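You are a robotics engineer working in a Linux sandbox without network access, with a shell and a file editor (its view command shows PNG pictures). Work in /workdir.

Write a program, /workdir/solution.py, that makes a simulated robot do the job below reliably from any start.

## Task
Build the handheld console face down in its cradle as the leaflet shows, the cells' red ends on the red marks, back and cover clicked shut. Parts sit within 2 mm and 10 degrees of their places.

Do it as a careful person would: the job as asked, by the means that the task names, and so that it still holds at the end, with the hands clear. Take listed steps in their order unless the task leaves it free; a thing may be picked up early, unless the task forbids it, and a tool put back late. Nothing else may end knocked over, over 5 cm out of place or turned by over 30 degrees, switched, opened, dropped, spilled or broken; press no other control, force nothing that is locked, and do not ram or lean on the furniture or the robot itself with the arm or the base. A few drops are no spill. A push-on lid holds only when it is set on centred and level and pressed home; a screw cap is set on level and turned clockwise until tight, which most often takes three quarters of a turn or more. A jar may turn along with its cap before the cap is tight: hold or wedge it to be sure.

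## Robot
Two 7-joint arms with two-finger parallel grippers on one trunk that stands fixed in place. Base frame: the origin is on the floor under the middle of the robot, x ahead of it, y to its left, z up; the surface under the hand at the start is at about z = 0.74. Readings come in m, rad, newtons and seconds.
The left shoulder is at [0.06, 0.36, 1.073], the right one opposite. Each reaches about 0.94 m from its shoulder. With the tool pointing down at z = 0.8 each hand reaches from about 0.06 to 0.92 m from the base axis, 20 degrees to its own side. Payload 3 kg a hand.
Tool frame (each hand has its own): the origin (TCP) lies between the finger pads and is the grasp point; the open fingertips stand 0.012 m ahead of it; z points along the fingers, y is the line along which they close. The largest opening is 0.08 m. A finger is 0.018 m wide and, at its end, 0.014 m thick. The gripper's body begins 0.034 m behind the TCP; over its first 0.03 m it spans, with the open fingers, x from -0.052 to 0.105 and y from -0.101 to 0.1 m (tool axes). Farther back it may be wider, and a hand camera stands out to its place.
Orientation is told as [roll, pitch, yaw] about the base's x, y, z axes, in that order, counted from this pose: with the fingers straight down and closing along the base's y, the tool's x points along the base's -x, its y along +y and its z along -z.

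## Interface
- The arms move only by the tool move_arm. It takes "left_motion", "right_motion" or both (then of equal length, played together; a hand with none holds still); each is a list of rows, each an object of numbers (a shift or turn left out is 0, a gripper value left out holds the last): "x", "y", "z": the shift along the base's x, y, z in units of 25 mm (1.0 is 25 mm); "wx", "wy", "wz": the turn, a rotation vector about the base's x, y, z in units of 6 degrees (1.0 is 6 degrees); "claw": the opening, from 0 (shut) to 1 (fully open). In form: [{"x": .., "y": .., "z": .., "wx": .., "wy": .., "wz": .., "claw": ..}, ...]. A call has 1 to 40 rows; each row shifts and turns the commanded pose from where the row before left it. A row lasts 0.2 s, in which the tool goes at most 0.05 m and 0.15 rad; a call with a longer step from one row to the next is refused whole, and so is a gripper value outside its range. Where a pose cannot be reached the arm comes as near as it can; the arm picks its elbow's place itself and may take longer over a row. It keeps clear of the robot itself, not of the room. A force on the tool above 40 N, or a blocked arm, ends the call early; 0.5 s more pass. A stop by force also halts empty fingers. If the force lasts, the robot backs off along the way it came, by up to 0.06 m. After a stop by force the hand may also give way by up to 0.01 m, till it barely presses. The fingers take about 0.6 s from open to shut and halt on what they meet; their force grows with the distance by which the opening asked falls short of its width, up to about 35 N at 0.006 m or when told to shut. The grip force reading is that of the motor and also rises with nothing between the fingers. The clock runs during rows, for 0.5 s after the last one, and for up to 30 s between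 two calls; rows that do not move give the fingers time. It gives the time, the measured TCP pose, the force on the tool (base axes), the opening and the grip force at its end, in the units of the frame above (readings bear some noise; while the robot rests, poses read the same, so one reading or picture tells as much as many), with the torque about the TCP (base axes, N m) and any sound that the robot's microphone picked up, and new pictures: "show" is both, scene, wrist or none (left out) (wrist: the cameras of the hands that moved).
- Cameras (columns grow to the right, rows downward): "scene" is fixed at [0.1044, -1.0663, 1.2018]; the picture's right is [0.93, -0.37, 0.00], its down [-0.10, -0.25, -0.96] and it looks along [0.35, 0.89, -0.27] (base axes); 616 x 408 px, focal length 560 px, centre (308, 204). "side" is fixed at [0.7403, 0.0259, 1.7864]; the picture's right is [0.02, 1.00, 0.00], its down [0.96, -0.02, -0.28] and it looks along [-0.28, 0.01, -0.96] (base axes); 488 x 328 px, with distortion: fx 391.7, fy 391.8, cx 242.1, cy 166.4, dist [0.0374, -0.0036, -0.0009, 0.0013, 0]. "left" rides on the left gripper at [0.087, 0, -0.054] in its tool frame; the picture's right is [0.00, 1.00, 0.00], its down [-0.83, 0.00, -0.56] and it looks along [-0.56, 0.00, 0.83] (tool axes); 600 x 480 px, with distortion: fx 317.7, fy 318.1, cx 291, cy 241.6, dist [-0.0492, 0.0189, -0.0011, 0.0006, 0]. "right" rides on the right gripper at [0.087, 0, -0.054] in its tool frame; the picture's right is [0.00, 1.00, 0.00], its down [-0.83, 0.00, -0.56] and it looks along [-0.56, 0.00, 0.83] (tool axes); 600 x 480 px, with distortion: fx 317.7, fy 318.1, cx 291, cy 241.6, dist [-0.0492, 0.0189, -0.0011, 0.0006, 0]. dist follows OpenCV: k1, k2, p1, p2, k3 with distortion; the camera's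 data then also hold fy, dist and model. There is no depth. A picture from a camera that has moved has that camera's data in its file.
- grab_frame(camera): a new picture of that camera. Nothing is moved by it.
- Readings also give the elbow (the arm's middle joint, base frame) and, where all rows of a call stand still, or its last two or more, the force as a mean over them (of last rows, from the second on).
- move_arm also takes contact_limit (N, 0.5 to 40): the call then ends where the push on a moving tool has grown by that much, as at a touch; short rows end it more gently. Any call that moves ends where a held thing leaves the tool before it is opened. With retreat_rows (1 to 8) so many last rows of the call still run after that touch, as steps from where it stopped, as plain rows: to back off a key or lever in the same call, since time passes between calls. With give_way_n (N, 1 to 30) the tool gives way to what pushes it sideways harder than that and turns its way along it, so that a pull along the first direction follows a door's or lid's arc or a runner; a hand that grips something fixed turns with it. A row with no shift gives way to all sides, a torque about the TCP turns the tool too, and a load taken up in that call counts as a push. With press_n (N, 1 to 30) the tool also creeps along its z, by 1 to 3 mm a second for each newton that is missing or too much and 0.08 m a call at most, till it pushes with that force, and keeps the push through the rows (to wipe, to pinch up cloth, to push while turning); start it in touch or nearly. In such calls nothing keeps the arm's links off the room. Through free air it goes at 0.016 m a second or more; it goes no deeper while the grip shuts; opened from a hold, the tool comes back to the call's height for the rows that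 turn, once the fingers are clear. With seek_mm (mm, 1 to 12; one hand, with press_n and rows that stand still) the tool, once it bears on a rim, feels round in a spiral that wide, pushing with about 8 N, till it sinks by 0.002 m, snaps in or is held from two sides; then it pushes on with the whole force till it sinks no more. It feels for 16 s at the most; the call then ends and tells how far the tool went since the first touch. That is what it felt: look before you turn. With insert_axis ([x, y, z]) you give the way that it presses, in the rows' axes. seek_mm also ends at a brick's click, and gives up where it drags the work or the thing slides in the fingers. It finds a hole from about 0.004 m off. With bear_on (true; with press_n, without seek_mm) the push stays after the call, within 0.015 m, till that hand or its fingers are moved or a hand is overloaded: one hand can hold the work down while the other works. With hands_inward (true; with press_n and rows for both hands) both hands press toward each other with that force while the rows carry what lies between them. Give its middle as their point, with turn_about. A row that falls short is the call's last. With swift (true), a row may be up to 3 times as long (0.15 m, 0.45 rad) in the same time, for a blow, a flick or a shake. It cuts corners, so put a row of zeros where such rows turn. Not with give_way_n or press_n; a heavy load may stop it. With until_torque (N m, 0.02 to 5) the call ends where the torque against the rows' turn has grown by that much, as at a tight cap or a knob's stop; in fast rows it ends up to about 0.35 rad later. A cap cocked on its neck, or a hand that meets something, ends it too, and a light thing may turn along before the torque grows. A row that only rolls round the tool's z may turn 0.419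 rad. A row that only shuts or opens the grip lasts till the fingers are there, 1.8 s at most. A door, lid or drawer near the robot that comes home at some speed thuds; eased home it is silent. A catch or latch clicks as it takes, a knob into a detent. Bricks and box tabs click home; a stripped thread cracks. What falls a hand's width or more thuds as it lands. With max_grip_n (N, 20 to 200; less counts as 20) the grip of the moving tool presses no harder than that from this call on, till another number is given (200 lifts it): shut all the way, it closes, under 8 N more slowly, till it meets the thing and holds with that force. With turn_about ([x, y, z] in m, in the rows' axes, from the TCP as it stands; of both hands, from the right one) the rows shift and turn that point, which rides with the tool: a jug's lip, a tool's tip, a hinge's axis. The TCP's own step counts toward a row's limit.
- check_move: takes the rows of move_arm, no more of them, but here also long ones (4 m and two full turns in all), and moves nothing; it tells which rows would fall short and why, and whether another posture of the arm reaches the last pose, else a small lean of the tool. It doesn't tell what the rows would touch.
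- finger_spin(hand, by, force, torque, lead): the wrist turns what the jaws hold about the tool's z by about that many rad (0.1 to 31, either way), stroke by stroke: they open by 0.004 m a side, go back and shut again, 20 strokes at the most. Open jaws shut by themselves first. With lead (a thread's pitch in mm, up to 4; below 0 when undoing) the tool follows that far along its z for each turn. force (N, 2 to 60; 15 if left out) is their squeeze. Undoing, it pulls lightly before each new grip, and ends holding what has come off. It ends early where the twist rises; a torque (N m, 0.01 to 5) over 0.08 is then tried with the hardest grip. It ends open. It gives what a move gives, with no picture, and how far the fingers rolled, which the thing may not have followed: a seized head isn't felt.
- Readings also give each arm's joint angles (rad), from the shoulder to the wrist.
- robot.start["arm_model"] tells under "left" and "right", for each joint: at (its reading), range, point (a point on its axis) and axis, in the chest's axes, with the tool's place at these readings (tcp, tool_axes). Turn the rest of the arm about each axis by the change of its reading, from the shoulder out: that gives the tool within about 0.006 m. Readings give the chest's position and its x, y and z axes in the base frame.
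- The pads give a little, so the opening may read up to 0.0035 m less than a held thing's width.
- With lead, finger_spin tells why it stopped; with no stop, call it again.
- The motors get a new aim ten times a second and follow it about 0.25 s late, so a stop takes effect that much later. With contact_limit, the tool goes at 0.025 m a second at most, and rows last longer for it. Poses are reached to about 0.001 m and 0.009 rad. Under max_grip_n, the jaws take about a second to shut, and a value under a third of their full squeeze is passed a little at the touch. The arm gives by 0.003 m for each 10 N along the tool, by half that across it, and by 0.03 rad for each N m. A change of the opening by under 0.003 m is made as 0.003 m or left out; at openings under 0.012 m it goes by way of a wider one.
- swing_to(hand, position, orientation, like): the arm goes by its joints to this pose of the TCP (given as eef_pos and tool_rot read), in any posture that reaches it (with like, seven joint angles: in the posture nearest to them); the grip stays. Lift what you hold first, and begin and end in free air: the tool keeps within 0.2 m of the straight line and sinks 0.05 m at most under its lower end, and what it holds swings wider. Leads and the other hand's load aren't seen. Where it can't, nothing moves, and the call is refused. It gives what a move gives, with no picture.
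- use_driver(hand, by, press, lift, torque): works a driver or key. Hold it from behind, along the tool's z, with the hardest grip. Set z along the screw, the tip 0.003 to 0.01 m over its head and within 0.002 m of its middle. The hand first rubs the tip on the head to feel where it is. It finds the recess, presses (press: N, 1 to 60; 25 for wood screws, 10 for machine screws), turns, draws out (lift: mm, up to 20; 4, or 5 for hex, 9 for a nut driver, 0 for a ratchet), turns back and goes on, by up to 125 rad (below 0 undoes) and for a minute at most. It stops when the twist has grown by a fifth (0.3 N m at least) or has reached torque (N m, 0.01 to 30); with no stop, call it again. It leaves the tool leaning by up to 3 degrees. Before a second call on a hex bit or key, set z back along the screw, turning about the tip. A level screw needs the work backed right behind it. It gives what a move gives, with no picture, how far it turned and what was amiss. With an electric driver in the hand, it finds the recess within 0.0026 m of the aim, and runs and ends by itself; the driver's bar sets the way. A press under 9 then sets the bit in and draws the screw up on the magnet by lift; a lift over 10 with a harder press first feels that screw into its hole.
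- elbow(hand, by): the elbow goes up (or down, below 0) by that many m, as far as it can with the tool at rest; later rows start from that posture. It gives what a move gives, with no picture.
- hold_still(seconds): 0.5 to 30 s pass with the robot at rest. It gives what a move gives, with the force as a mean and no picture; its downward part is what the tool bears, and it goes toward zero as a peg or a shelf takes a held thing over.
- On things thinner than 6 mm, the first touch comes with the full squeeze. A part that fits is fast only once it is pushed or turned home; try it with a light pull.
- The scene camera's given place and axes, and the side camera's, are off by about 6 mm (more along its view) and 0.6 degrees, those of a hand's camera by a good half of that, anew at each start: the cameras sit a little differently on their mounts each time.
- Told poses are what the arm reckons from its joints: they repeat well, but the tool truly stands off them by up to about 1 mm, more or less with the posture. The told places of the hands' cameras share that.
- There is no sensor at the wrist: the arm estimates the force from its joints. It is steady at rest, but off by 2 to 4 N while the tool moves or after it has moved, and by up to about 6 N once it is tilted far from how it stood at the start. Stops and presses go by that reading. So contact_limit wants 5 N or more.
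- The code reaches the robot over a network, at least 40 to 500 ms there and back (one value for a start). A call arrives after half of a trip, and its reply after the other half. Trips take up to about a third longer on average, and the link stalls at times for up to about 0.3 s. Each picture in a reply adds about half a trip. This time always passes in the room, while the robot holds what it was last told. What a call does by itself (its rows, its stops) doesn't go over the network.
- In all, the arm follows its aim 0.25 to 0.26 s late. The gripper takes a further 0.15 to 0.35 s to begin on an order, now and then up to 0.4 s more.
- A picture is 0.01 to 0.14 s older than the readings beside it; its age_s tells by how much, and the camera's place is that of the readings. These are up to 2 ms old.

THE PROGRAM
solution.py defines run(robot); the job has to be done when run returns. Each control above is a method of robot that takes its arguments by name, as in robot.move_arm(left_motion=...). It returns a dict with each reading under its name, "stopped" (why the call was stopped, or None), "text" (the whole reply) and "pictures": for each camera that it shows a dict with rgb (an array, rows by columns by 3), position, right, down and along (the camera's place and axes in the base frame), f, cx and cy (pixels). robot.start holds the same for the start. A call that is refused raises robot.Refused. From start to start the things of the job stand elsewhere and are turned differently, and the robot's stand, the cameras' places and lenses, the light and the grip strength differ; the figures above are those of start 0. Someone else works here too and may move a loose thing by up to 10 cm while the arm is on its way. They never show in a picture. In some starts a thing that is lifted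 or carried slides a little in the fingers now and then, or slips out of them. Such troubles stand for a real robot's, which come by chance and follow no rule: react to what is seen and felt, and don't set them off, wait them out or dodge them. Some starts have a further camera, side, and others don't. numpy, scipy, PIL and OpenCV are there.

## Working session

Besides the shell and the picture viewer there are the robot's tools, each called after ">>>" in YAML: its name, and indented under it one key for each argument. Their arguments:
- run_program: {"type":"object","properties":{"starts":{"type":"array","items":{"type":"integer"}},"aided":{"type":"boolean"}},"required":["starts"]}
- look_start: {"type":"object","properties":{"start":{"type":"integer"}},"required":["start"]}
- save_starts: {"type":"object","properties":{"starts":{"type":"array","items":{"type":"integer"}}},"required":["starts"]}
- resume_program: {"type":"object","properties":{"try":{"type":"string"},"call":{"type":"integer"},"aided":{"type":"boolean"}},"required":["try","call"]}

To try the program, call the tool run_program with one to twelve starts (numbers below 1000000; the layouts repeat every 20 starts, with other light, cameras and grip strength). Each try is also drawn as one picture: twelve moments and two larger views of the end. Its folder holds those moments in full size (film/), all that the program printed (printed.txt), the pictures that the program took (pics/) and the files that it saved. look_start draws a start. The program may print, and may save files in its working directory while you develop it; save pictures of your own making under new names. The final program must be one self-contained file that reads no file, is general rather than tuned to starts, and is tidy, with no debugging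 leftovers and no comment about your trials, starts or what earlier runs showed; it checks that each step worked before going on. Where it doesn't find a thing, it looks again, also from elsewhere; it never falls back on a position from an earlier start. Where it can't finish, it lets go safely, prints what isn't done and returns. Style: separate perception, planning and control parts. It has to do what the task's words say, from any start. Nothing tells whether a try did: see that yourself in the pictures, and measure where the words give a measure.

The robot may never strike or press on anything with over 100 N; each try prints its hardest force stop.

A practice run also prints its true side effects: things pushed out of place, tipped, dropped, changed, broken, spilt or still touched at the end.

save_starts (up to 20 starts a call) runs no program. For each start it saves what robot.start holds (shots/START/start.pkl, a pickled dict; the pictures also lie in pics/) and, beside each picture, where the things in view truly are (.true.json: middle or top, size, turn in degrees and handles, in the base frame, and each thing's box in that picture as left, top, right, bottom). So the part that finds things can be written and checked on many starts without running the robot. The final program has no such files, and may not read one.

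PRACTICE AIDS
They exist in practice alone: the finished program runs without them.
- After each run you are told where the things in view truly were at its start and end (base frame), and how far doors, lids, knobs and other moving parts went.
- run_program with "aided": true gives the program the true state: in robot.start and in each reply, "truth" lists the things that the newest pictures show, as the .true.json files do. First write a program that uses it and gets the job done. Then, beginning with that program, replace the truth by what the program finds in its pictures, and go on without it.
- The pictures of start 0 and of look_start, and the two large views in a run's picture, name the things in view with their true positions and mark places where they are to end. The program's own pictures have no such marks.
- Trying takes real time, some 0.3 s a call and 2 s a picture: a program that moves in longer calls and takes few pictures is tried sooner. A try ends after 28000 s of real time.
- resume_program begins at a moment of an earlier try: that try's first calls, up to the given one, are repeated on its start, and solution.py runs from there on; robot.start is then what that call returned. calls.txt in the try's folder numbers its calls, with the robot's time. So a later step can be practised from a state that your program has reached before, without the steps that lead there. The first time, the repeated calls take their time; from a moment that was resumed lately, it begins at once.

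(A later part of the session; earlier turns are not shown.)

>>> run_program:
  starts: [60,61,62,63,64,65,66,67,68,69,70,71]
  aided: true

```text
start 60: the program ran to its end; ended at 1505 s after 518 calls; force stops 0; side effects: none; picture: runs/031_start60/film.png
truly, at the start (base frame, m): cross key middle [0.542, 0.172, 0.759], turned 98.0 degrees; round key middle [0.536, 0.009, 0.759], turned 164.0 degrees; round key middle [0.586, -0.245, 0.759], turned -174.0 degrees; start key strip middle [0.465, -0.06, 0.759], turned 94.0 degrees; shoulder key middle [0.534, -0.268, 0.759], turned -109.0 degrees; shoulder key middle [0.616, -0.292, 0.745], turned -167.0 degrees; rubber pad middle [0.622, -0.089, 0.764], turned -90.0 degrees; rubber pad middle [0.622, -0.189, 0.764], turned -90.0 degrees; screen module middle [0.707, -0.099, 0.764], turned -90.0 degrees; loudspeaker middle [0.715, -0.25, 0.758], turned -80.0 degrees; circuit board middle [0.592, 0.321, 0.767], turned -90.0 degrees; back shell middle [0.697, 0.321, 0.765], turned -90.0 degrees; penlight cell middle [0.496, 0.266, 0.766], turned -90.0 degrees; penlight cell middle [0.496, 0.176, 0.766], turned -90.0 degrees; cell cover middle [0.485, 0.432, 0.763], turned 68.0 degrees; front shell middle [0.637, 0.091, 0.77], turned -90.0 degrees
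truly, at the end (base frame, m): cross key middle [0.642, 0.038, 0.763], turned 90.0 degrees; start key strip middle [0.611, 0.092, 0.763], turned 89.0 degrees; shoulder key middle [0.677, 0.038, 0.768], turned -90.0 degrees; rubber pad middle [0.642, 0.038, 0.77], turned -89.0 degrees; rubber pad middle [0.642, 0.146, 0.77], turned -88.0 degrees; screen module middle [0.646, 0.091, 0.766], turned -90.0 degrees; circuit board middle [0.637, 0.092, 0.778], turned -90.0 degrees; back shell middle [0.638, 0.092, 0.786], turned -90.0 degrees; penlight cell middle [0.629, 0.092, 0.793], turned 90.0 degrees; penlight cell middle [0.647, 0.092, 0.793], turned -90.0 degrees; cell cover middle [0.638, 0.092, 0.795], turned 90.0 degrees; patch lead middle [0.506, -0.475, 0.743]; patch lead middle [0.505, 0.583, 0.743]; patch lead middle [0.505, -0.406, 0.743]; patch lead middle [0.506, 0.651, 0.743]; monitor plug middle [0.601, -0.497, 0.746], turned -90.0 degrees
The console is built.
15 parts, t 1505.3 setbacks 2

start 61: the program ran to its end; ended at 2176 s after 652 calls; force stops 0; side effects: none; picture: runs/031_start61/film.png
truly, at the start (base frame, m): cross key middle [0.512, -0.396, 0.759], turned -167.0 degrees; round key middle [0.616, -0.04, 0.759], turned 13.0 degrees; round key middle [0.571, -0.392, 0.759], turned 82.0 degrees; start key strip middle [0.607, -0.149, 0.759], turned 141.0 degrees; shoulder key middle [0.599, -0.104, 0.759], turned 80.0 degrees; shoulder key middle [0.57, -0.304, 0.759], turned 51.0 degrees; rubber pad middle [0.672, -0.239, 0.764], turned -90.0 degrees; rubber pad middle [0.672, -0.339, 0.764], turned -90.0 degrees; screen module middle [0.757, -0.249, 0.764], turned -90.0 degrees; loudspeaker middle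 [0.831, -0.358, 0.744], turned 104.0 degrees; circuit board middle [0.642, 0.171, 0.767], turned -90.0 degrees; back shell middle [0.779, 0.232, 0.765], turned 13.0 degrees; penlight cell middle [0.546, 0.116, 0.766], turned -90.0 degrees; penlight cell middle [0.546, 0.026, 0.766], turned -90.0 degrees; cell cover middle [0.517, 0.274, 0.763], turned -117.0 degrees; patch lead middle [0.555, -0.556, 0.743]
truly, at the end (base frame, m): cross key middle [0.692, -0.112, 0.763], turned 179.0 degrees; round key middle [0.698, 0.003, 0.763], turned 10.0 degrees; round key middle [0.686, -0.012, 0.763], turned 116.0 degrees; start key strip middle [0.661, -0.059, 0.763], turned 89.0 degrees; shoulder key middle [0.726, -0.004, 0.768], turned -89.0 degrees; shoulder key middle [0.726, -0.113, 0.768], turned -90.0 degrees; rubber pad middle [0.692, -0.113, 0.77], turned -89.0 degrees; rubber pad middle [0.692, -0.005, 0.77], turned -89.0 degrees; screen module middle [0.696, -0.058, 0.766], turned -90.0 degrees; loudspeaker middle [0.663, -0.004, 0.767], turned 60.0 degrees; circuit board middle [0.688, -0.058, 0.778], turned -90.0 degrees; back shell middle [0.688, -0.059, 0.786], turned -90.0 degrees; penlight cell middle [0.679, -0.059, 0.793], turned 90.0 degrees; penlight cell middle [0.697, -0.059, 0.793], turned -90.0 degrees; cell cover middle [0.688, -0.059, 0.795], turned -90.0 degrees; patch lead middle [0.556, 0.501, 0.743]
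The console is built.
15 parts, t 2176.2 setbacks 0

start 62: the program ran to its end; ended at 1938 s after 667 calls; force stops 0; side effects: none; picture: runs/031_start62/film.png
truly, at the start (base frame, m): cross key middle [0.676, -0.242, 0.745], turned -102.0 degrees; round key middle [0.54, -0.051, 0.745], turned -125.0 degrees; round key middle [0.582, 0.177, 0.759], turned 89.0 degrees; start key strip middle [0.56, -0.185, 0.759], turned -1.0 degrees; shoulder key middle [0.647, 0.107, 0.759], turned -154.0 degrees; shoulder key middle [0.639, -0.188, 0.759], turned -50.0 degrees; rubber pad middle [0.722, -0.039, 0.764], turned -90.0 degrees; rubber pad middle [0.722, -0.139, 0.764], turned -90.0 degrees; screen module middle [0.807, -0.049, 0.764], turned -90.0 degrees; loudspeaker middle [0.859, -0.094, 0.758], turned -139.0 degrees; circuit board middle [0.692, 0.371, 0.767], turned -90.0 degrees; back shell middle [0.825, 0.454, 0.765], turned 81.0 degrees; penlight cell middle [0.596, 0.316, 0.766], turned -90.0 degrees; penlight cell middle [0.596, 0.226, 0.766], turned -90.0 degrees; cell cover middle [0.561, 0.424, 0.763], turned 63.0 degrees; patch lead middle [0.605, -0.356, 0.743]
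truly, at the end (base frame, m): cross key middle [0.741, 0.087, 0.763], turned -89.0 degrees; start key strip middle [0.71, 0.141, 0.763], turned 90.0 degrees; shoulder key middle [0.776, 0.195, 0.768], turned -90.0 degrees; shoulder key middle [0.776, 0.087, 0.768], turned -90.0 degrees; rubber pad middle [0.741, 0.087, 0.77], turned -89.0 degrees; rubber pad middle [0.742, 0.196, 0.77], turned -90.0 degrees; screen module middle [0.745, 0.141, 0.766], turned -90.0 degrees; loudspeaker middle [0.713, 0.196, 0.767], turned -98.0 degrees; circuit board middle [0.738, 0.141, 0.778], turned -90.0 degrees; back shell middle [0.737, 0.141, 0.786], turned -90.0 degrees; penlight cell middle [0.746, 0.141, 0.793], turned -90.0 degrees; penlight cell middle [0.728, 0.141, 0.793], turned 90.0 degrees; cell cover middle [0.737, 0.141, 0.795], turned 90.0 degrees; patch lead middle [0.605, -0.425, 0.743]; patch lead middle [0.605, 0.633, 0.743]; patch lead middle [0.605, -0.356, 0.743]
The console is built.
15 parts, t 1938.1 setbacks 3

start 63: the program ran to its end; ended at 1417 s after 561 calls; force stops 0; side effects: none; picture: runs/031_start63/film.png
truly, at the start (base frame, m): cross key middle [0.511, 0.033, 0.759], turned -160.0 degrees; round key middle [0.542, -0.067, 0.759], turned 14.0 degrees; round key middle [0.391, 0.25, 0.746], turned 143.0 degrees; start key strip middle [0.392, -0.285, 0.744], turned 85.0 degrees; shoulder key middle [0.391, -0.166, 0.753], turned -171.0 degrees; shoulder key middle [0.455, -0.333, 0.745], turned 0.0 degrees; rubber pad middle [0.572, -0.139, 0.764], turned -90.0 degrees; rubber pad middle [0.572, -0.239, 0.764], turned -90.0 degrees; screen module middle [0.657, -0.149, 0.764], turned -90.0 degrees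; loudspeaker middle [0.703, -0.259, 0.758], turned 7.0 degrees; circuit board middle [0.542, 0.271, 0.767], turned -90.0 degrees; back shell middle [0.663, 0.369, 0.765], turned 95.0 degrees; penlight cell middle [0.446, 0.216, 0.766], turned -90.0 degrees; penlight cell middle [0.446, 0.126, 0.766], turned -90.0 degrees; cell cover middle [0.406, 0.385, 0.757], turned 56.0 degrees; front shell middle [0.587, 0.041, 0.77], turned -90.0 degrees
truly, at the end (base frame, m): cross key middle [0.591, -0.013, 0.763], turned 180.0 degrees; start key strip middle [0.56, 0.042, 0.763], turned 90.0 degrees; shoulder key middle [0.626, -0.013, 0.768], turned -91.0 degrees; shoulder key middle [0.627, 0.096, 0.768], turned -90.0 degrees; rubber pad middle [0.591, -0.013, 0.77], turned -89.0 degrees; rubber pad middle [0.592, 0.096, 0.77], turned -89.0 degrees; screen module middle [0.595, 0.042, 0.766], turned -90.0 degrees; loudspeaker middle [0.563, 0.097, 0.767], turned 46.0 degrees; circuit board middle [0.587, 0.041, 0.778], turned -90.0 degrees; back shell middle [0.588, 0.041, 0.786], turned -90.0 degrees; penlight cell middle [0.579, 0.041, 0.793], turned 89.0 degrees; cell cover middle [0.588, 0.041, 0.795], turned 90.0 degrees; patch lead middle [0.456, -0.525, 0.743]; patch lead middle [0.455, 0.533, 0.743]; patch lead middle [0.455, -0.456, 0.743]; patch lead middle [0.456, 0.601, 0.743]
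The console is built.
15 parts, t 1417.0 setbacks 4

start 64: the program ran to its end; ended at 1394 s after 495 calls; force stops 0; side effects: none; picture: runs/031_start64/film.png
truly, at the start (base frame, m): cross key middle [0.462, -0.036, 0.759], turned 87.0 degrees; round key middle [0.544, -0.139, 0.759], turned 67.0 degrees; round key middle [0.499, -0.144, 0.759], turned 165.0 degrees; start key strip middle [0.604, -0.141, 0.759], turned 162.0 degrees; shoulder key middle [0.57, -0.397, 0.745], turned 148.0 degrees; shoulder key middle [0.524, -0.244, 0.759], turned 94.0 degrees; rubber pad middle [0.622, -0.189, 0.764], turned -90.0 degrees; rubber pad middle [0.622, -0.289, 0.764], turned -90.0 degrees; screen module middle [0.707, -0.199, 0.764], turned -90.0 degrees; loudspeaker middle [0.697, -0.355, 0.758], turned 104.0 degrees; circuit board middle [0.592, 0.221, 0.767], turned -90.0 degrees; back shell middle [0.697, 0.221, 0.765], turned -90.0 degrees; penlight cell middle [0.496, 0.166, 0.766], turned -90.0 degrees; penlight cell middle [0.496, 0.076, 0.766], turned -90.0 degrees; cell cover middle [0.588, 0.356, 0.761], turned 166.0 degrees; front shell middle [0.637, -0.009, 0.77], turned -90.0 degrees
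truly, at the end (base frame, m): cross key middle [0.641, -0.063, 0.763], turned 90.0 degrees; start key strip middle [0.611, -0.009, 0.763], turned 90.0 degrees; shoulder key middle [0.676, -0.063, 0.768], turned -90.0 degrees; shoulder key middle [0.676, 0.045, 0.768], turned -90.0 degrees; rubber pad middle [0.642, -0.063, 0.77], turned -88.0 degrees; rubber pad middle [0.642, 0.045, 0.77], turned -88.0 degrees; screen module middle [0.646, -0.009, 0.766], turned -90.0 degrees; loudspeaker middle [0.613, 0.046, 0.767], turned 136.0 degrees; circuit board middle [0.637, -0.009, 0.778], turned -90.0 degrees; back shell middle [0.638, -0.009, 0.786], turned -90.0 degrees; penlight cell middle [0.629, -0.009, 0.793], turned 90.0 degrees; penlight cell middle [0.647, -0.009, 0.793], turned -90.0 degrees; cell cover middle [0.638, -0.009, 0.795], turned 90.0 degrees; patch lead middle [0.505, 0.483, 0.743]; patch lead middle [0.505, -0.506, 0.743]; patch lead middle [0.506, 0.551, 0.743]
The console is built.
15 parts, t 1393.5 setbacks 1

start 65: the program ran to its end; ended at 1729 s after 619 calls; force stops 0; side effects: none; picture: runs/031_start65/film.png
truly, at the start (base frame, m): cross key middle [0.404, -0.097, 0.759], turned -27.0 degrees; round key middle [0.424, -0.168, 0.759], turned -1.0 degrees; round key middle [0.501, -0.003, 0.759], turned 59.0 degrees; start key strip middle [0.467, -0.389, 0.745], turned 116.0 degrees; shoulder key middle [0.508, 0.115, 0.759], turned -2.0 degrees; shoulder key middle [0.467, -0.097, 0.759], turned 93.0 degrees; rubber pad middle [0.572, -0.189, 0.764], turned -90.0 degrees; rubber pad middle [0.572, -0.289, 0.764], turned -90.0 degrees; screen module middle [0.657, -0.199, 0.764], turned -90.0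 degrees; loudspeaker middle [0.69, -0.111, 0.758], turned -167.0 degrees; circuit board middle [0.542, 0.221, 0.767], turned -90.0 degrees; back shell middle [0.647, 0.221, 0.765], turned -90.0 degrees; penlight cell middle [0.446, 0.166, 0.766], turned -90.0 degrees; penlight cell middle [0.446, 0.076, 0.766], turned -90.0 degrees; cell cover middle [0.42, 0.348, 0.761], turned -29.0 degrees; front shell middle [0.587, -0.009, 0.77], turned -90.0 degrees
truly, at the end (base frame, m): cross key middle [0.591, -0.063, 0.763], turned 0.0 degrees; shoulder key middle [0.627, 0.045, 0.768], turned -91.0 degrees; shoulder key middle [0.626, -0.063, 0.768], turned -90.0 degrees; rubber pad middle [0.592, -0.063, 0.77], turned -89.0 degrees; rubber pad middle [0.592, 0.045, 0.77], turned -90.0 degrees; screen module middle [0.596, -0.009, 0.766], turned -90.0 degrees; loudspeaker middle [0.563, 0.046, 0.767], turned -144.0 degrees; circuit board middle [0.588, -0.009, 0.778], turned -90.0 degrees; back shell middle [0.588, -0.009, 0.786], turned -90.0 degrees; penlight cell middle [0.579, -0.009, 0.793], turned 91.0 degrees; penlight cell middle [0.597, -0.009, 0.793], turned -90.0 degrees; cell cover middle [0.588, -0.009, 0.795], turned -90.0 degrees; patch lead middle [0.455, -0.506, 0.743]; patch lead middle [0.455, 0.483, 0.743]; patch lead middle [0.456, 0.551, 0.743]; patch lead middle [0.455, -0.575, 0.743]
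The console is built.
15 parts, t 1729.4 setbacks 6

start 66: the program ran to its end; ended at 1466 s after 591 calls; force stops 0; side effects: none; picture: runs/031_start66/film.png
truly, at the start (base frame, m): cross key middle [0.405, -0.055, 0.759], turned 115.0 degrees; round key middle [0.475, 0.189, 0.759], turned -98.0 degrees; round key middle [0.45, 0.114, 0.759], turned -173.0 degrees; start key strip middle [0.51, 0.026, 0.759], turned 131.0 degrees; shoulder key middle [0.477, -0.186, 0.759], turned -123.0 degrees; shoulder key middle [0.476, -0.289, 0.745], turned -178.0 degrees; rubber pad middle [0.572, -0.089, 0.764], turned -90.0 degrees; rubber pad middle [0.572, -0.189, 0.764], turned -90.0 degrees; screen module middle [0.657, -0.099, 0.764], turned -90.0 degrees; loudspeaker middle [0.736, -0.239, 0.748], turned -104.0 degrees; circuit board middle [0.542, 0.321, 0.767], turned -90.0 degrees; back shell middle [0.647, 0.321, 0.765], turned -90.0 degrees; penlight cell middle [0.446, 0.266, 0.766], turned -90.0 degrees; penlight cell middle [0.446, 0.176, 0.766], turned -90.0 degrees; cell cover middle [0.485, 0.45, 0.763], turned -138.0 degrees; front shell middle [0.587, 0.091, 0.77], turned -90.0 degrees
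truly, at the end (base frame, m): cross key middle [0.591, 0.037, 0.763], turned 180.0 degrees; round key middle [0.598, 0.153, 0.763], turned -132.0 degrees; round key middle [0.586, 0.137, 0.763], turned -170.0 degrees; start key strip middle [0.56, 0.092, 0.763], turned 90.0 degrees; shoulder key middle [0.625, 0.037, 0.768], turned -90.0 degrees; shoulder key middle [0.626, 0.145, 0.768], turned -91.0 degrees; rubber pad middle [0.591, 0.037, 0.77], turned -89.0 degrees; rubber pad middle [0.592, 0.145, 0.77], turned -89.0 degrees; screen module middle [0.595, 0.091, 0.766], turned -90.0 degrees; circuit board middle [0.587, 0.091, 0.778], turned -90.0 degrees; back shell middle [0.587, 0.091, 0.786], turned -90.0 degrees; penlight cell middle [0.578, 0.091, 0.793], turned 90.0 degrees; penlight cell middle [0.596, 0.091, 0.793], turned -90.0 degrees; cell cover middle [0.587, 0.091, 0.795], turned -90.0 degrees; patch lead middle [0.455, -0.475, 0.743]; patch lead middle [0.455, 0.583, 0.743]
The console is built.
15 parts, t 1465.7 setbacks 3

start 67: the program did not end by itself; ended at 755 s after 257 calls; force stops 0; side effects: none; picture: runs/031_start67/film.png
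truly, at the start (base frame, m): cross key middle [0.589, 0.017, 0.759], turned 103.0 degrees; round key middle [0.514, -0.072, 0.759], turned -157.0 degrees; round key middle [0.597, 0.089, 0.759], turned -21.0 degrees; start key strip middle [0.548, -0.384, 0.744], turned -168.0 degrees; shoulder key middle [0.602, -0.124, 0.759], turned 9.0 degrees; shoulder key middle [0.513, -0.332, 0.759], turned 41.0 degrees; rubber pad middle [0.672, -0.189, 0.764], turned -90.0 degrees; rubber pad middle [0.672, -0.289, 0.764], turned -90.0 degrees; screen module middle [0.757, -0.199, 0.764], turned -90.0 degrees; loudspeaker middle [0.765, 0.012, 0.758], turned -77.0 degrees; circuit board middle [0.642, 0.221, 0.767], turned -90.0 degrees; back shell middle [0.775, 0.308, 0.765], turned -7.0 degrees; penlight cell middle [0.546, 0.166, 0.766], turned -90.0 degrees; penlight cell middle [0.546, 0.076, 0.766], turned -90.0 degrees; cell cover middle [0.515, 0.251, 0.763], turned -148.0 degrees; front shell middle [0.687, -0.009, 0.77], turned -90.0 degrees
truly, at the end (base frame, m): cross key middle [0.692, -0.062, 0.763], turned 90.0 degrees; round key middle [0.698, 0.053, 0.763], turned -148.0 degrees; round key middle [0.685, 0.037, 0.763], turned -29.0 degrees; start key strip middle [0.66, -0.008, 0.763], turned -90.0 degrees; shoulder key middle [0.726, -0.062, 0.768], turned -90.0 degrees; shoulder key middle [0.726, 0.045, 0.768], turned -90.0 degrees; rubber pad middle [0.672, -0.189, 0.764], turned -90.0 degrees; rubber pad middle [0.672, -0.289, 0.764], turned -90.0 degrees; screen module middle [0.757, -0.199, 0.764], turned -90.0 degrees; loudspeaker middle [0.662, 0.046, 0.767], turned -64.0 degrees; circuit board middle [0.642, 0.221, 0.767], turned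 -90.0 degrees; back shell middle [0.775, 0.308, 0.765], turned -7.0 degrees; penlight cell middle [0.546, 0.166, 0.766], turned -90.0 degrees; penlight cell middle [0.546, 0.076, 0.766], turned -90.0 degrees; cell cover middle [0.515, 0.251, 0.763], turned -148.0 degrees; front shell middle [0.687, -0.009, 0.77], turned -90.0 degrees

start 68: the program ran to its end; ended at 2133 s after 659 calls; force stops 0; side effects: none; picture: runs/031_start68/film.png
truly, at the start (base frame, m): cross key middle [0.443, -0.073, 0.751], turned -87.0 degrees; round key middle [0.565, 0.132, 0.759], turned -105.0 degrees; round key middle [0.528, -0.02, 0.759], turned 158.0 degrees; start key strip middle [0.48, -0.331, 0.744], turned -41.0 degrees; shoulder key middle [0.428, 0.137, 0.745], turned -82.0 degrees; shoulder key middle [0.585, -0.18, 0.759], turned -172.0 degrees; rubber pad middle [0.622, -0.139, 0.764], turned -90.0 degrees; rubber pad middle [0.622, -0.239, 0.764], turned -90.0 degrees; screen module middle [0.707, -0.149, 0.764], turned -90.0 degrees; loudspeaker middle [0.72, -0.296, 0.758], turned 81.0 degrees; circuit board middle [0.592, 0.271, 0.767], turned -90.0 degrees; back shell middle [0.706, 0.362, 0.765], turned 104.0 degrees; penlight cell middle [0.496, 0.216, 0.766], turned -90.0 degrees; penlight cell middle [0.496, 0.126, 0.766], turned -90.0 degrees; cell cover middle [0.579, 0.41, 0.759], turned -7.0 degrees; phono plug middle [0.599, -0.435, 0.746], turned -90.0 degrees
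truly, at the end (base frame, m): shoulder key middle [0.676, 0.095, 0.768], turned -90.0 degrees; shoulder key middle [0.675, -0.013, 0.768], turned -90.0 degrees; rubber pad middle [0.641, -0.013, 0.77], turned -90.0 degrees; rubber pad middle [0.642, 0.095, 0.77], turned -90.0 degrees; screen module middle [0.645, 0.041, 0.766], turned -90.0 degrees; loudspeaker middle [0.613, 0.096, 0.767], turned 113.0 degrees; circuit board middle [0.637, 0.041, 0.778], turned -90.0 degrees; back shell middle [0.637, 0.041, 0.786], turned -90.0 degrees; penlight cell middle [0.628, 0.041, 0.793], turned 90.0 degrees; penlight cell middle [0.646, 0.041, 0.793], turned -90.0 degrees; cell cover middle [0.637, 0.041, 0.795], turned -90.0 degrees; patch lead middle [0.506, -0.525, 0.743]; patch lead middle [0.505, 0.533, 0.743]; patch lead middle [0.505, -0.456, 0.743]; patch lead middle [0.506, 0.601, 0.743]; monitor plug middle [0.601, -0.505, 0.746], turned -90.0 degrees
The console is built.
15 parts, t 2132.8 setbacks 3

start 69: the program ran to its end; ended at 1224 s after 492 calls; force stops 0; side effects: none; picture: runs/031_start69/film.png
truly, at the start (base frame, m): cross key middle [0.407, 0.037, 0.759], turned 176.0 degrees; round key middle [0.451, -0.032, 0.759], turned -23.0 degrees; round key middle [0.405, 0.202, 0.759], turned -35.0 degrees; start key strip middle [0.517, -0.158, 0.759], turned -104.0 degrees; shoulder key middle [0.395, -0.245, 0.754], turned 168.0 degrees; shoulder key middle [0.465, 0.047, 0.759], turned -137.0 degrees; rubber pad middle [0.572, -0.089, 0.764], turned -90.0 degrees; rubber pad middle [0.572, -0.189, 0.764], turned -90.0 degrees; screen module middle [0.657, -0.099, 0.764], turned -90.0 degrees; loudspeaker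 middle [0.69, -0.236, 0.758], turned 96.0 degrees; circuit board middle [0.542, 0.321, 0.767], turned -90.0 degrees; back shell middle [0.647, 0.321, 0.765], turned -90.0 degrees; penlight cell middle [0.446, 0.266, 0.766], turned -90.0 degrees; penlight cell middle [0.446, 0.176, 0.766], turned -90.0 degrees; cell cover middle [0.45, 0.348, 0.763], turned 136.0 degrees; front shell middle [0.587, 0.091, 0.77], turned -90.0 degrees
truly, at the end (base frame, m): cross key middle [0.592, 0.037, 0.763], turned -180.0 degrees; round key middle [0.598, 0.153, 0.763], turned -11.0 degrees; round key middle [0.585, 0.137, 0.763], turned -44.0 degrees; start key strip middle [0.56, 0.091, 0.763], turned -90.0 degrees; shoulder key middle [0.626, 0.037, 0.768], turned -90.0 degrees; shoulder key middle [0.626, 0.145, 0.768], turned -90.0 degrees; rubber pad middle [0.591, 0.037, 0.77], turned -88.0 degrees; rubber pad middle [0.592, 0.145, 0.77], turned -88.0 degrees; screen module middle [0.596, 0.091, 0.766], turned -90.0 degrees; loudspeaker middle [0.563, 0.146, 0.767], turned 124.0 degrees; circuit board middle [0.588, 0.091, 0.778], turned -90.0 degrees; back shell middle [0.588, 0.091, 0.786], turned -90.0 degrees; penlight cell middle [0.579, 0.091, 0.793], turned 90.0 degrees; penlight cell middle [0.597, 0.091, 0.793], turned -89.0 degrees; cell cover middle [0.588, 0.091, 0.795], turned 90.0 degrees; patch lead middle [0.455, -0.475, 0.743]
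The console is built.
15 parts, t 1223.8 setbacks 0

start 70: the program ran to its end; ended at 1456 s after 541 calls; force stops 0; side effects: none; picture: runs/031_start70/film.png
truly, at the start (base frame, m): cross key middle [0.475, -0.257, 0.759], turned -127.0 degrees; round key middle [0.49, 0.038, 0.759], turned -70.0 degrees; start key strip middle [0.516, -0.028, 0.759], turned -124.0 degrees; shoulder key middle [0.558, -0.297, 0.745], turned -3.0 degrees; shoulder key middle [0.394, -0.064, 0.744], turned 89.0 degrees; rubber pad middle [0.572, -0.089, 0.764], turned -90.0 degrees; rubber pad middle [0.572, -0.189, 0.764], turned -90.0 degrees; screen module middle [0.657, -0.099, 0.764], turned -90.0 degrees; loudspeaker middle [0.707, -0.279, 0.744], turned -9.0 degrees; circuit board middle [0.542, 0.321, 0.767], turned -90.0 degrees; back shell middle [0.647, 0.321, 0.765], turned -90.0 degrees; penlight cell middle [0.446, 0.266, 0.766], turned -90.0 degrees; penlight cell middle [0.446, 0.176, 0.766], turned -90.0 degrees; cell cover middle [0.438, 0.394, 0.763], turned 83.0 degrees; front shell middle [0.587, 0.091, 0.77], turned -90.0 degrees; handheld project board middle [0.557, 0.091, 0.754], turned -90.0 degrees
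truly, at the end (base frame, m): cross key middle [0.591, 0.037, 0.763], turned -89.0 degrees; shoulder key middle [0.626, 0.145, 0.768], turned -90.0 degrees; shoulder key middle [0.626, 0.037, 0.768], turned -89.0 degrees; rubber pad middle [0.591, 0.037, 0.77], turned -89.0 degrees; rubber pad middle [0.592, 0.145, 0.77], turned -88.0 degrees; screen module middle [0.595, 0.091, 0.766], turned -90.0 degrees; circuit board middle [0.587, 0.092, 0.778], turned -90.0 degrees; back shell middle [0.587, 0.091, 0.786], turned -90.0 degrees; penlight cell middle [0.578, 0.091, 0.793], turned 90.0 degrees; penlight cell middle [0.596, 0.091, 0.793], turned -90.0 degrees; cell cover middle [0.587, 0.091, 0.795], turned 90.0 degrees; patch lead middle [0.455, -0.475, 0.743]; patch lead middle [0.455, 0.583, 0.743]; patch lead middle [0.455, -0.406, 0.743]; monitor plug middle [0.551, -0.497, 0.746], turned -90.0 degrees; monitor plug middle [0.551, -0.455, 0.746], turned -90.0 degrees
The console is built.
15 parts, t 1456.0 setbacks 1

start 71: the program ran to its end; ended at 1544 s after 620 calls; force stops 0; side effects: none; picture: runs/031_start71/film.png
truly, at the start (base frame, m): cross key middle [0.577, -0.154, 0.759], turned -109.0 degrees; round key middle [0.65, -0.151, 0.759], turned 29.0 degrees; round key middle [0.565, -0.097, 0.759], turned 14.0 degrees; start key strip middle [0.547, -0.343, 0.744], turned -90.0 degrees; shoulder key middle [0.565, 0.034, 0.759], turned -104.0 degrees; shoulder key middle [0.664, -0.321, 0.759], turned 37.0 degrees; rubber pad middle [0.722, -0.239, 0.764], turned -90.0 degrees; rubber pad middle [0.722, -0.339, 0.764], turned -90.0 degrees; screen module middle [0.807, -0.249, 0.764], turned -90.0 degrees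; loudspeaker middle [0.773, -0.184, 0.758], turned -65.0 degrees; circuit board middle [0.692, 0.171, 0.767], turned -90.0 degrees; back shell middle [0.825, 0.233, 0.765], turned 158.0 degrees; penlight cell middle [0.596, 0.116, 0.766], turned -90.0 degrees; penlight cell middle [0.596, 0.026, 0.766], turned -90.0 degrees; cell cover middle [0.541, 0.206, 0.759], turned 115.0 degrees; front shell middle [0.737, -0.059, 0.77], turned -90.0 degrees
truly, at the end (base frame, m): cross key middle [0.742, -0.113, 0.763], turned -89.0 degrees; shoulder key middle [0.775, -0.005, 0.768], turned -90.0 degrees; shoulder key middle [0.777, -0.113, 0.768], turned -90.0 degrees; rubber pad middle [0.742, -0.113, 0.77], turned -88.0 degrees; rubber pad middle [0.741, -0.005, 0.77], turned -88.0 degrees; screen module middle [0.745, -0.059, 0.766], turned -90.0 degrees; loudspeaker middle [0.712, -0.005, 0.767], turned -52.0 degrees; circuit board middle [0.737, -0.059, 0.778], turned -90.0 degrees; back shell middle [0.737, -0.059, 0.786], turned -90.0 degrees; penlight cell middle [0.728, -0.059, 0.793], turned 91.0 degrees; penlight cell middle [0.746, -0.059, 0.793], turned -88.0 degrees; cell cover middle [0.737, -0.059, 0.795], turned 90.0 degrees; patch lead middle [0.606, 0.501, 0.743]; patch lead middle [0.605, -0.556, 0.743]; patch lead middle [0.605, 0.433, 0.743]; patch lead middle [0.605, -0.625, 0.743]
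The console is built.
15 parts, t 1543.6 setbacks 1
```

```bash
cd /workdir; ls -la runs/031_start67; cat runs/031_start67/printed.txt | tail; tail -8 runs/031_start67/log.txt | cut -c1-200; tail -3 runs/031_start67/calls.txt; free -m; df -h /workdir /tmp | cat; dmesg 2>/dev/null | tail -5
```

```text
total 22348
drwxr-xr-x  4 agent agent    4096 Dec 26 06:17 .
drwxr-xr-x 99 agent agent    4096 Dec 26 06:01 ..
-rw-r--r--  1 agent agent    5282 Jan  1  1970 calls.txt
drwxr-xr-x  2 agent agent    4096 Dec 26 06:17 film
-rw-r--r--  1 agent agent 1406664 Jan  1  1970 film.png
-rw-r--r--  1 agent agent   18064 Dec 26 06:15 joints.txt
-rw-r--r--  1 agent agent    8203 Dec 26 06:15 log.txt
drwxr-xr-x  2 agent agent   12288 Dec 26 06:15 pics
-rw-r--r--  1 agent agent       0 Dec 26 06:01 printed.txt
-rw-r--r--  1 agent agent  121407 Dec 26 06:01 solution.py
-rw-r--r--  1 agent agent 3030052 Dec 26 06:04 state0.pkl
-rw-r--r--  1 agent agent 3029833 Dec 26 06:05 state1.pkl
-rw-r--r--  1 agent agent 3029672 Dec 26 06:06 state2.pkl
-rw-r--r--  1 agent agent 3030590 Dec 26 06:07 state3.pkl
-rw-r--r--  1 agent agent 3031346 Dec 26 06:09 state4.pkl
-rw-r--r--  1 agent agent 3031832 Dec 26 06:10 state5.pkl
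-rw-r--r--  1 agent agent 3086346 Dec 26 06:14 state6.pkl
 728.0    refined [ 0.04  1.    0.01 -0.    0.   -0.  ] 0.59
 732.6    settle 0 [0.06 0.1  0.29] [ 0.11  0.05 -0.05]
 734.7    gripped 12.4 of 13.8 16.8
 736.4    lifted [ 0.01 -0.02 -0.68 -0.   -0.12 -0.  ] 0.63 12.4
 739.1    hover [-0.08  0.02  0.04 -0.16 -0.1  -0.  ] 0.64 12.4
 742.0    settle 2 [ 0.   -0.21  0.04] [-0.23  0.1   0.  ]
 742.9    hover [-0.1  -0.04  0.03 -0.06 -0.27 -0.  ] 0.62 12.4
 742.9    down [ 0.23 -0.14  6.45 -0.23  0.1   0.  ] [-0.5  1.7  0.4] entry 6.1 drop 6.1
255 748.5 s move_arm
256 750.8 s move_arm
257 754.5 s move_arm
               total        used        free      shared  buff/cache   available
Mem:            3984         393        2615          13        1234        3591
Swap:              0           0           0
Filesystem      Size  Used Avail Use% Mounted on
/dev/vda        252G   19G   63G  23% /
/dev/vda        252G   19G   63G  23% /
```

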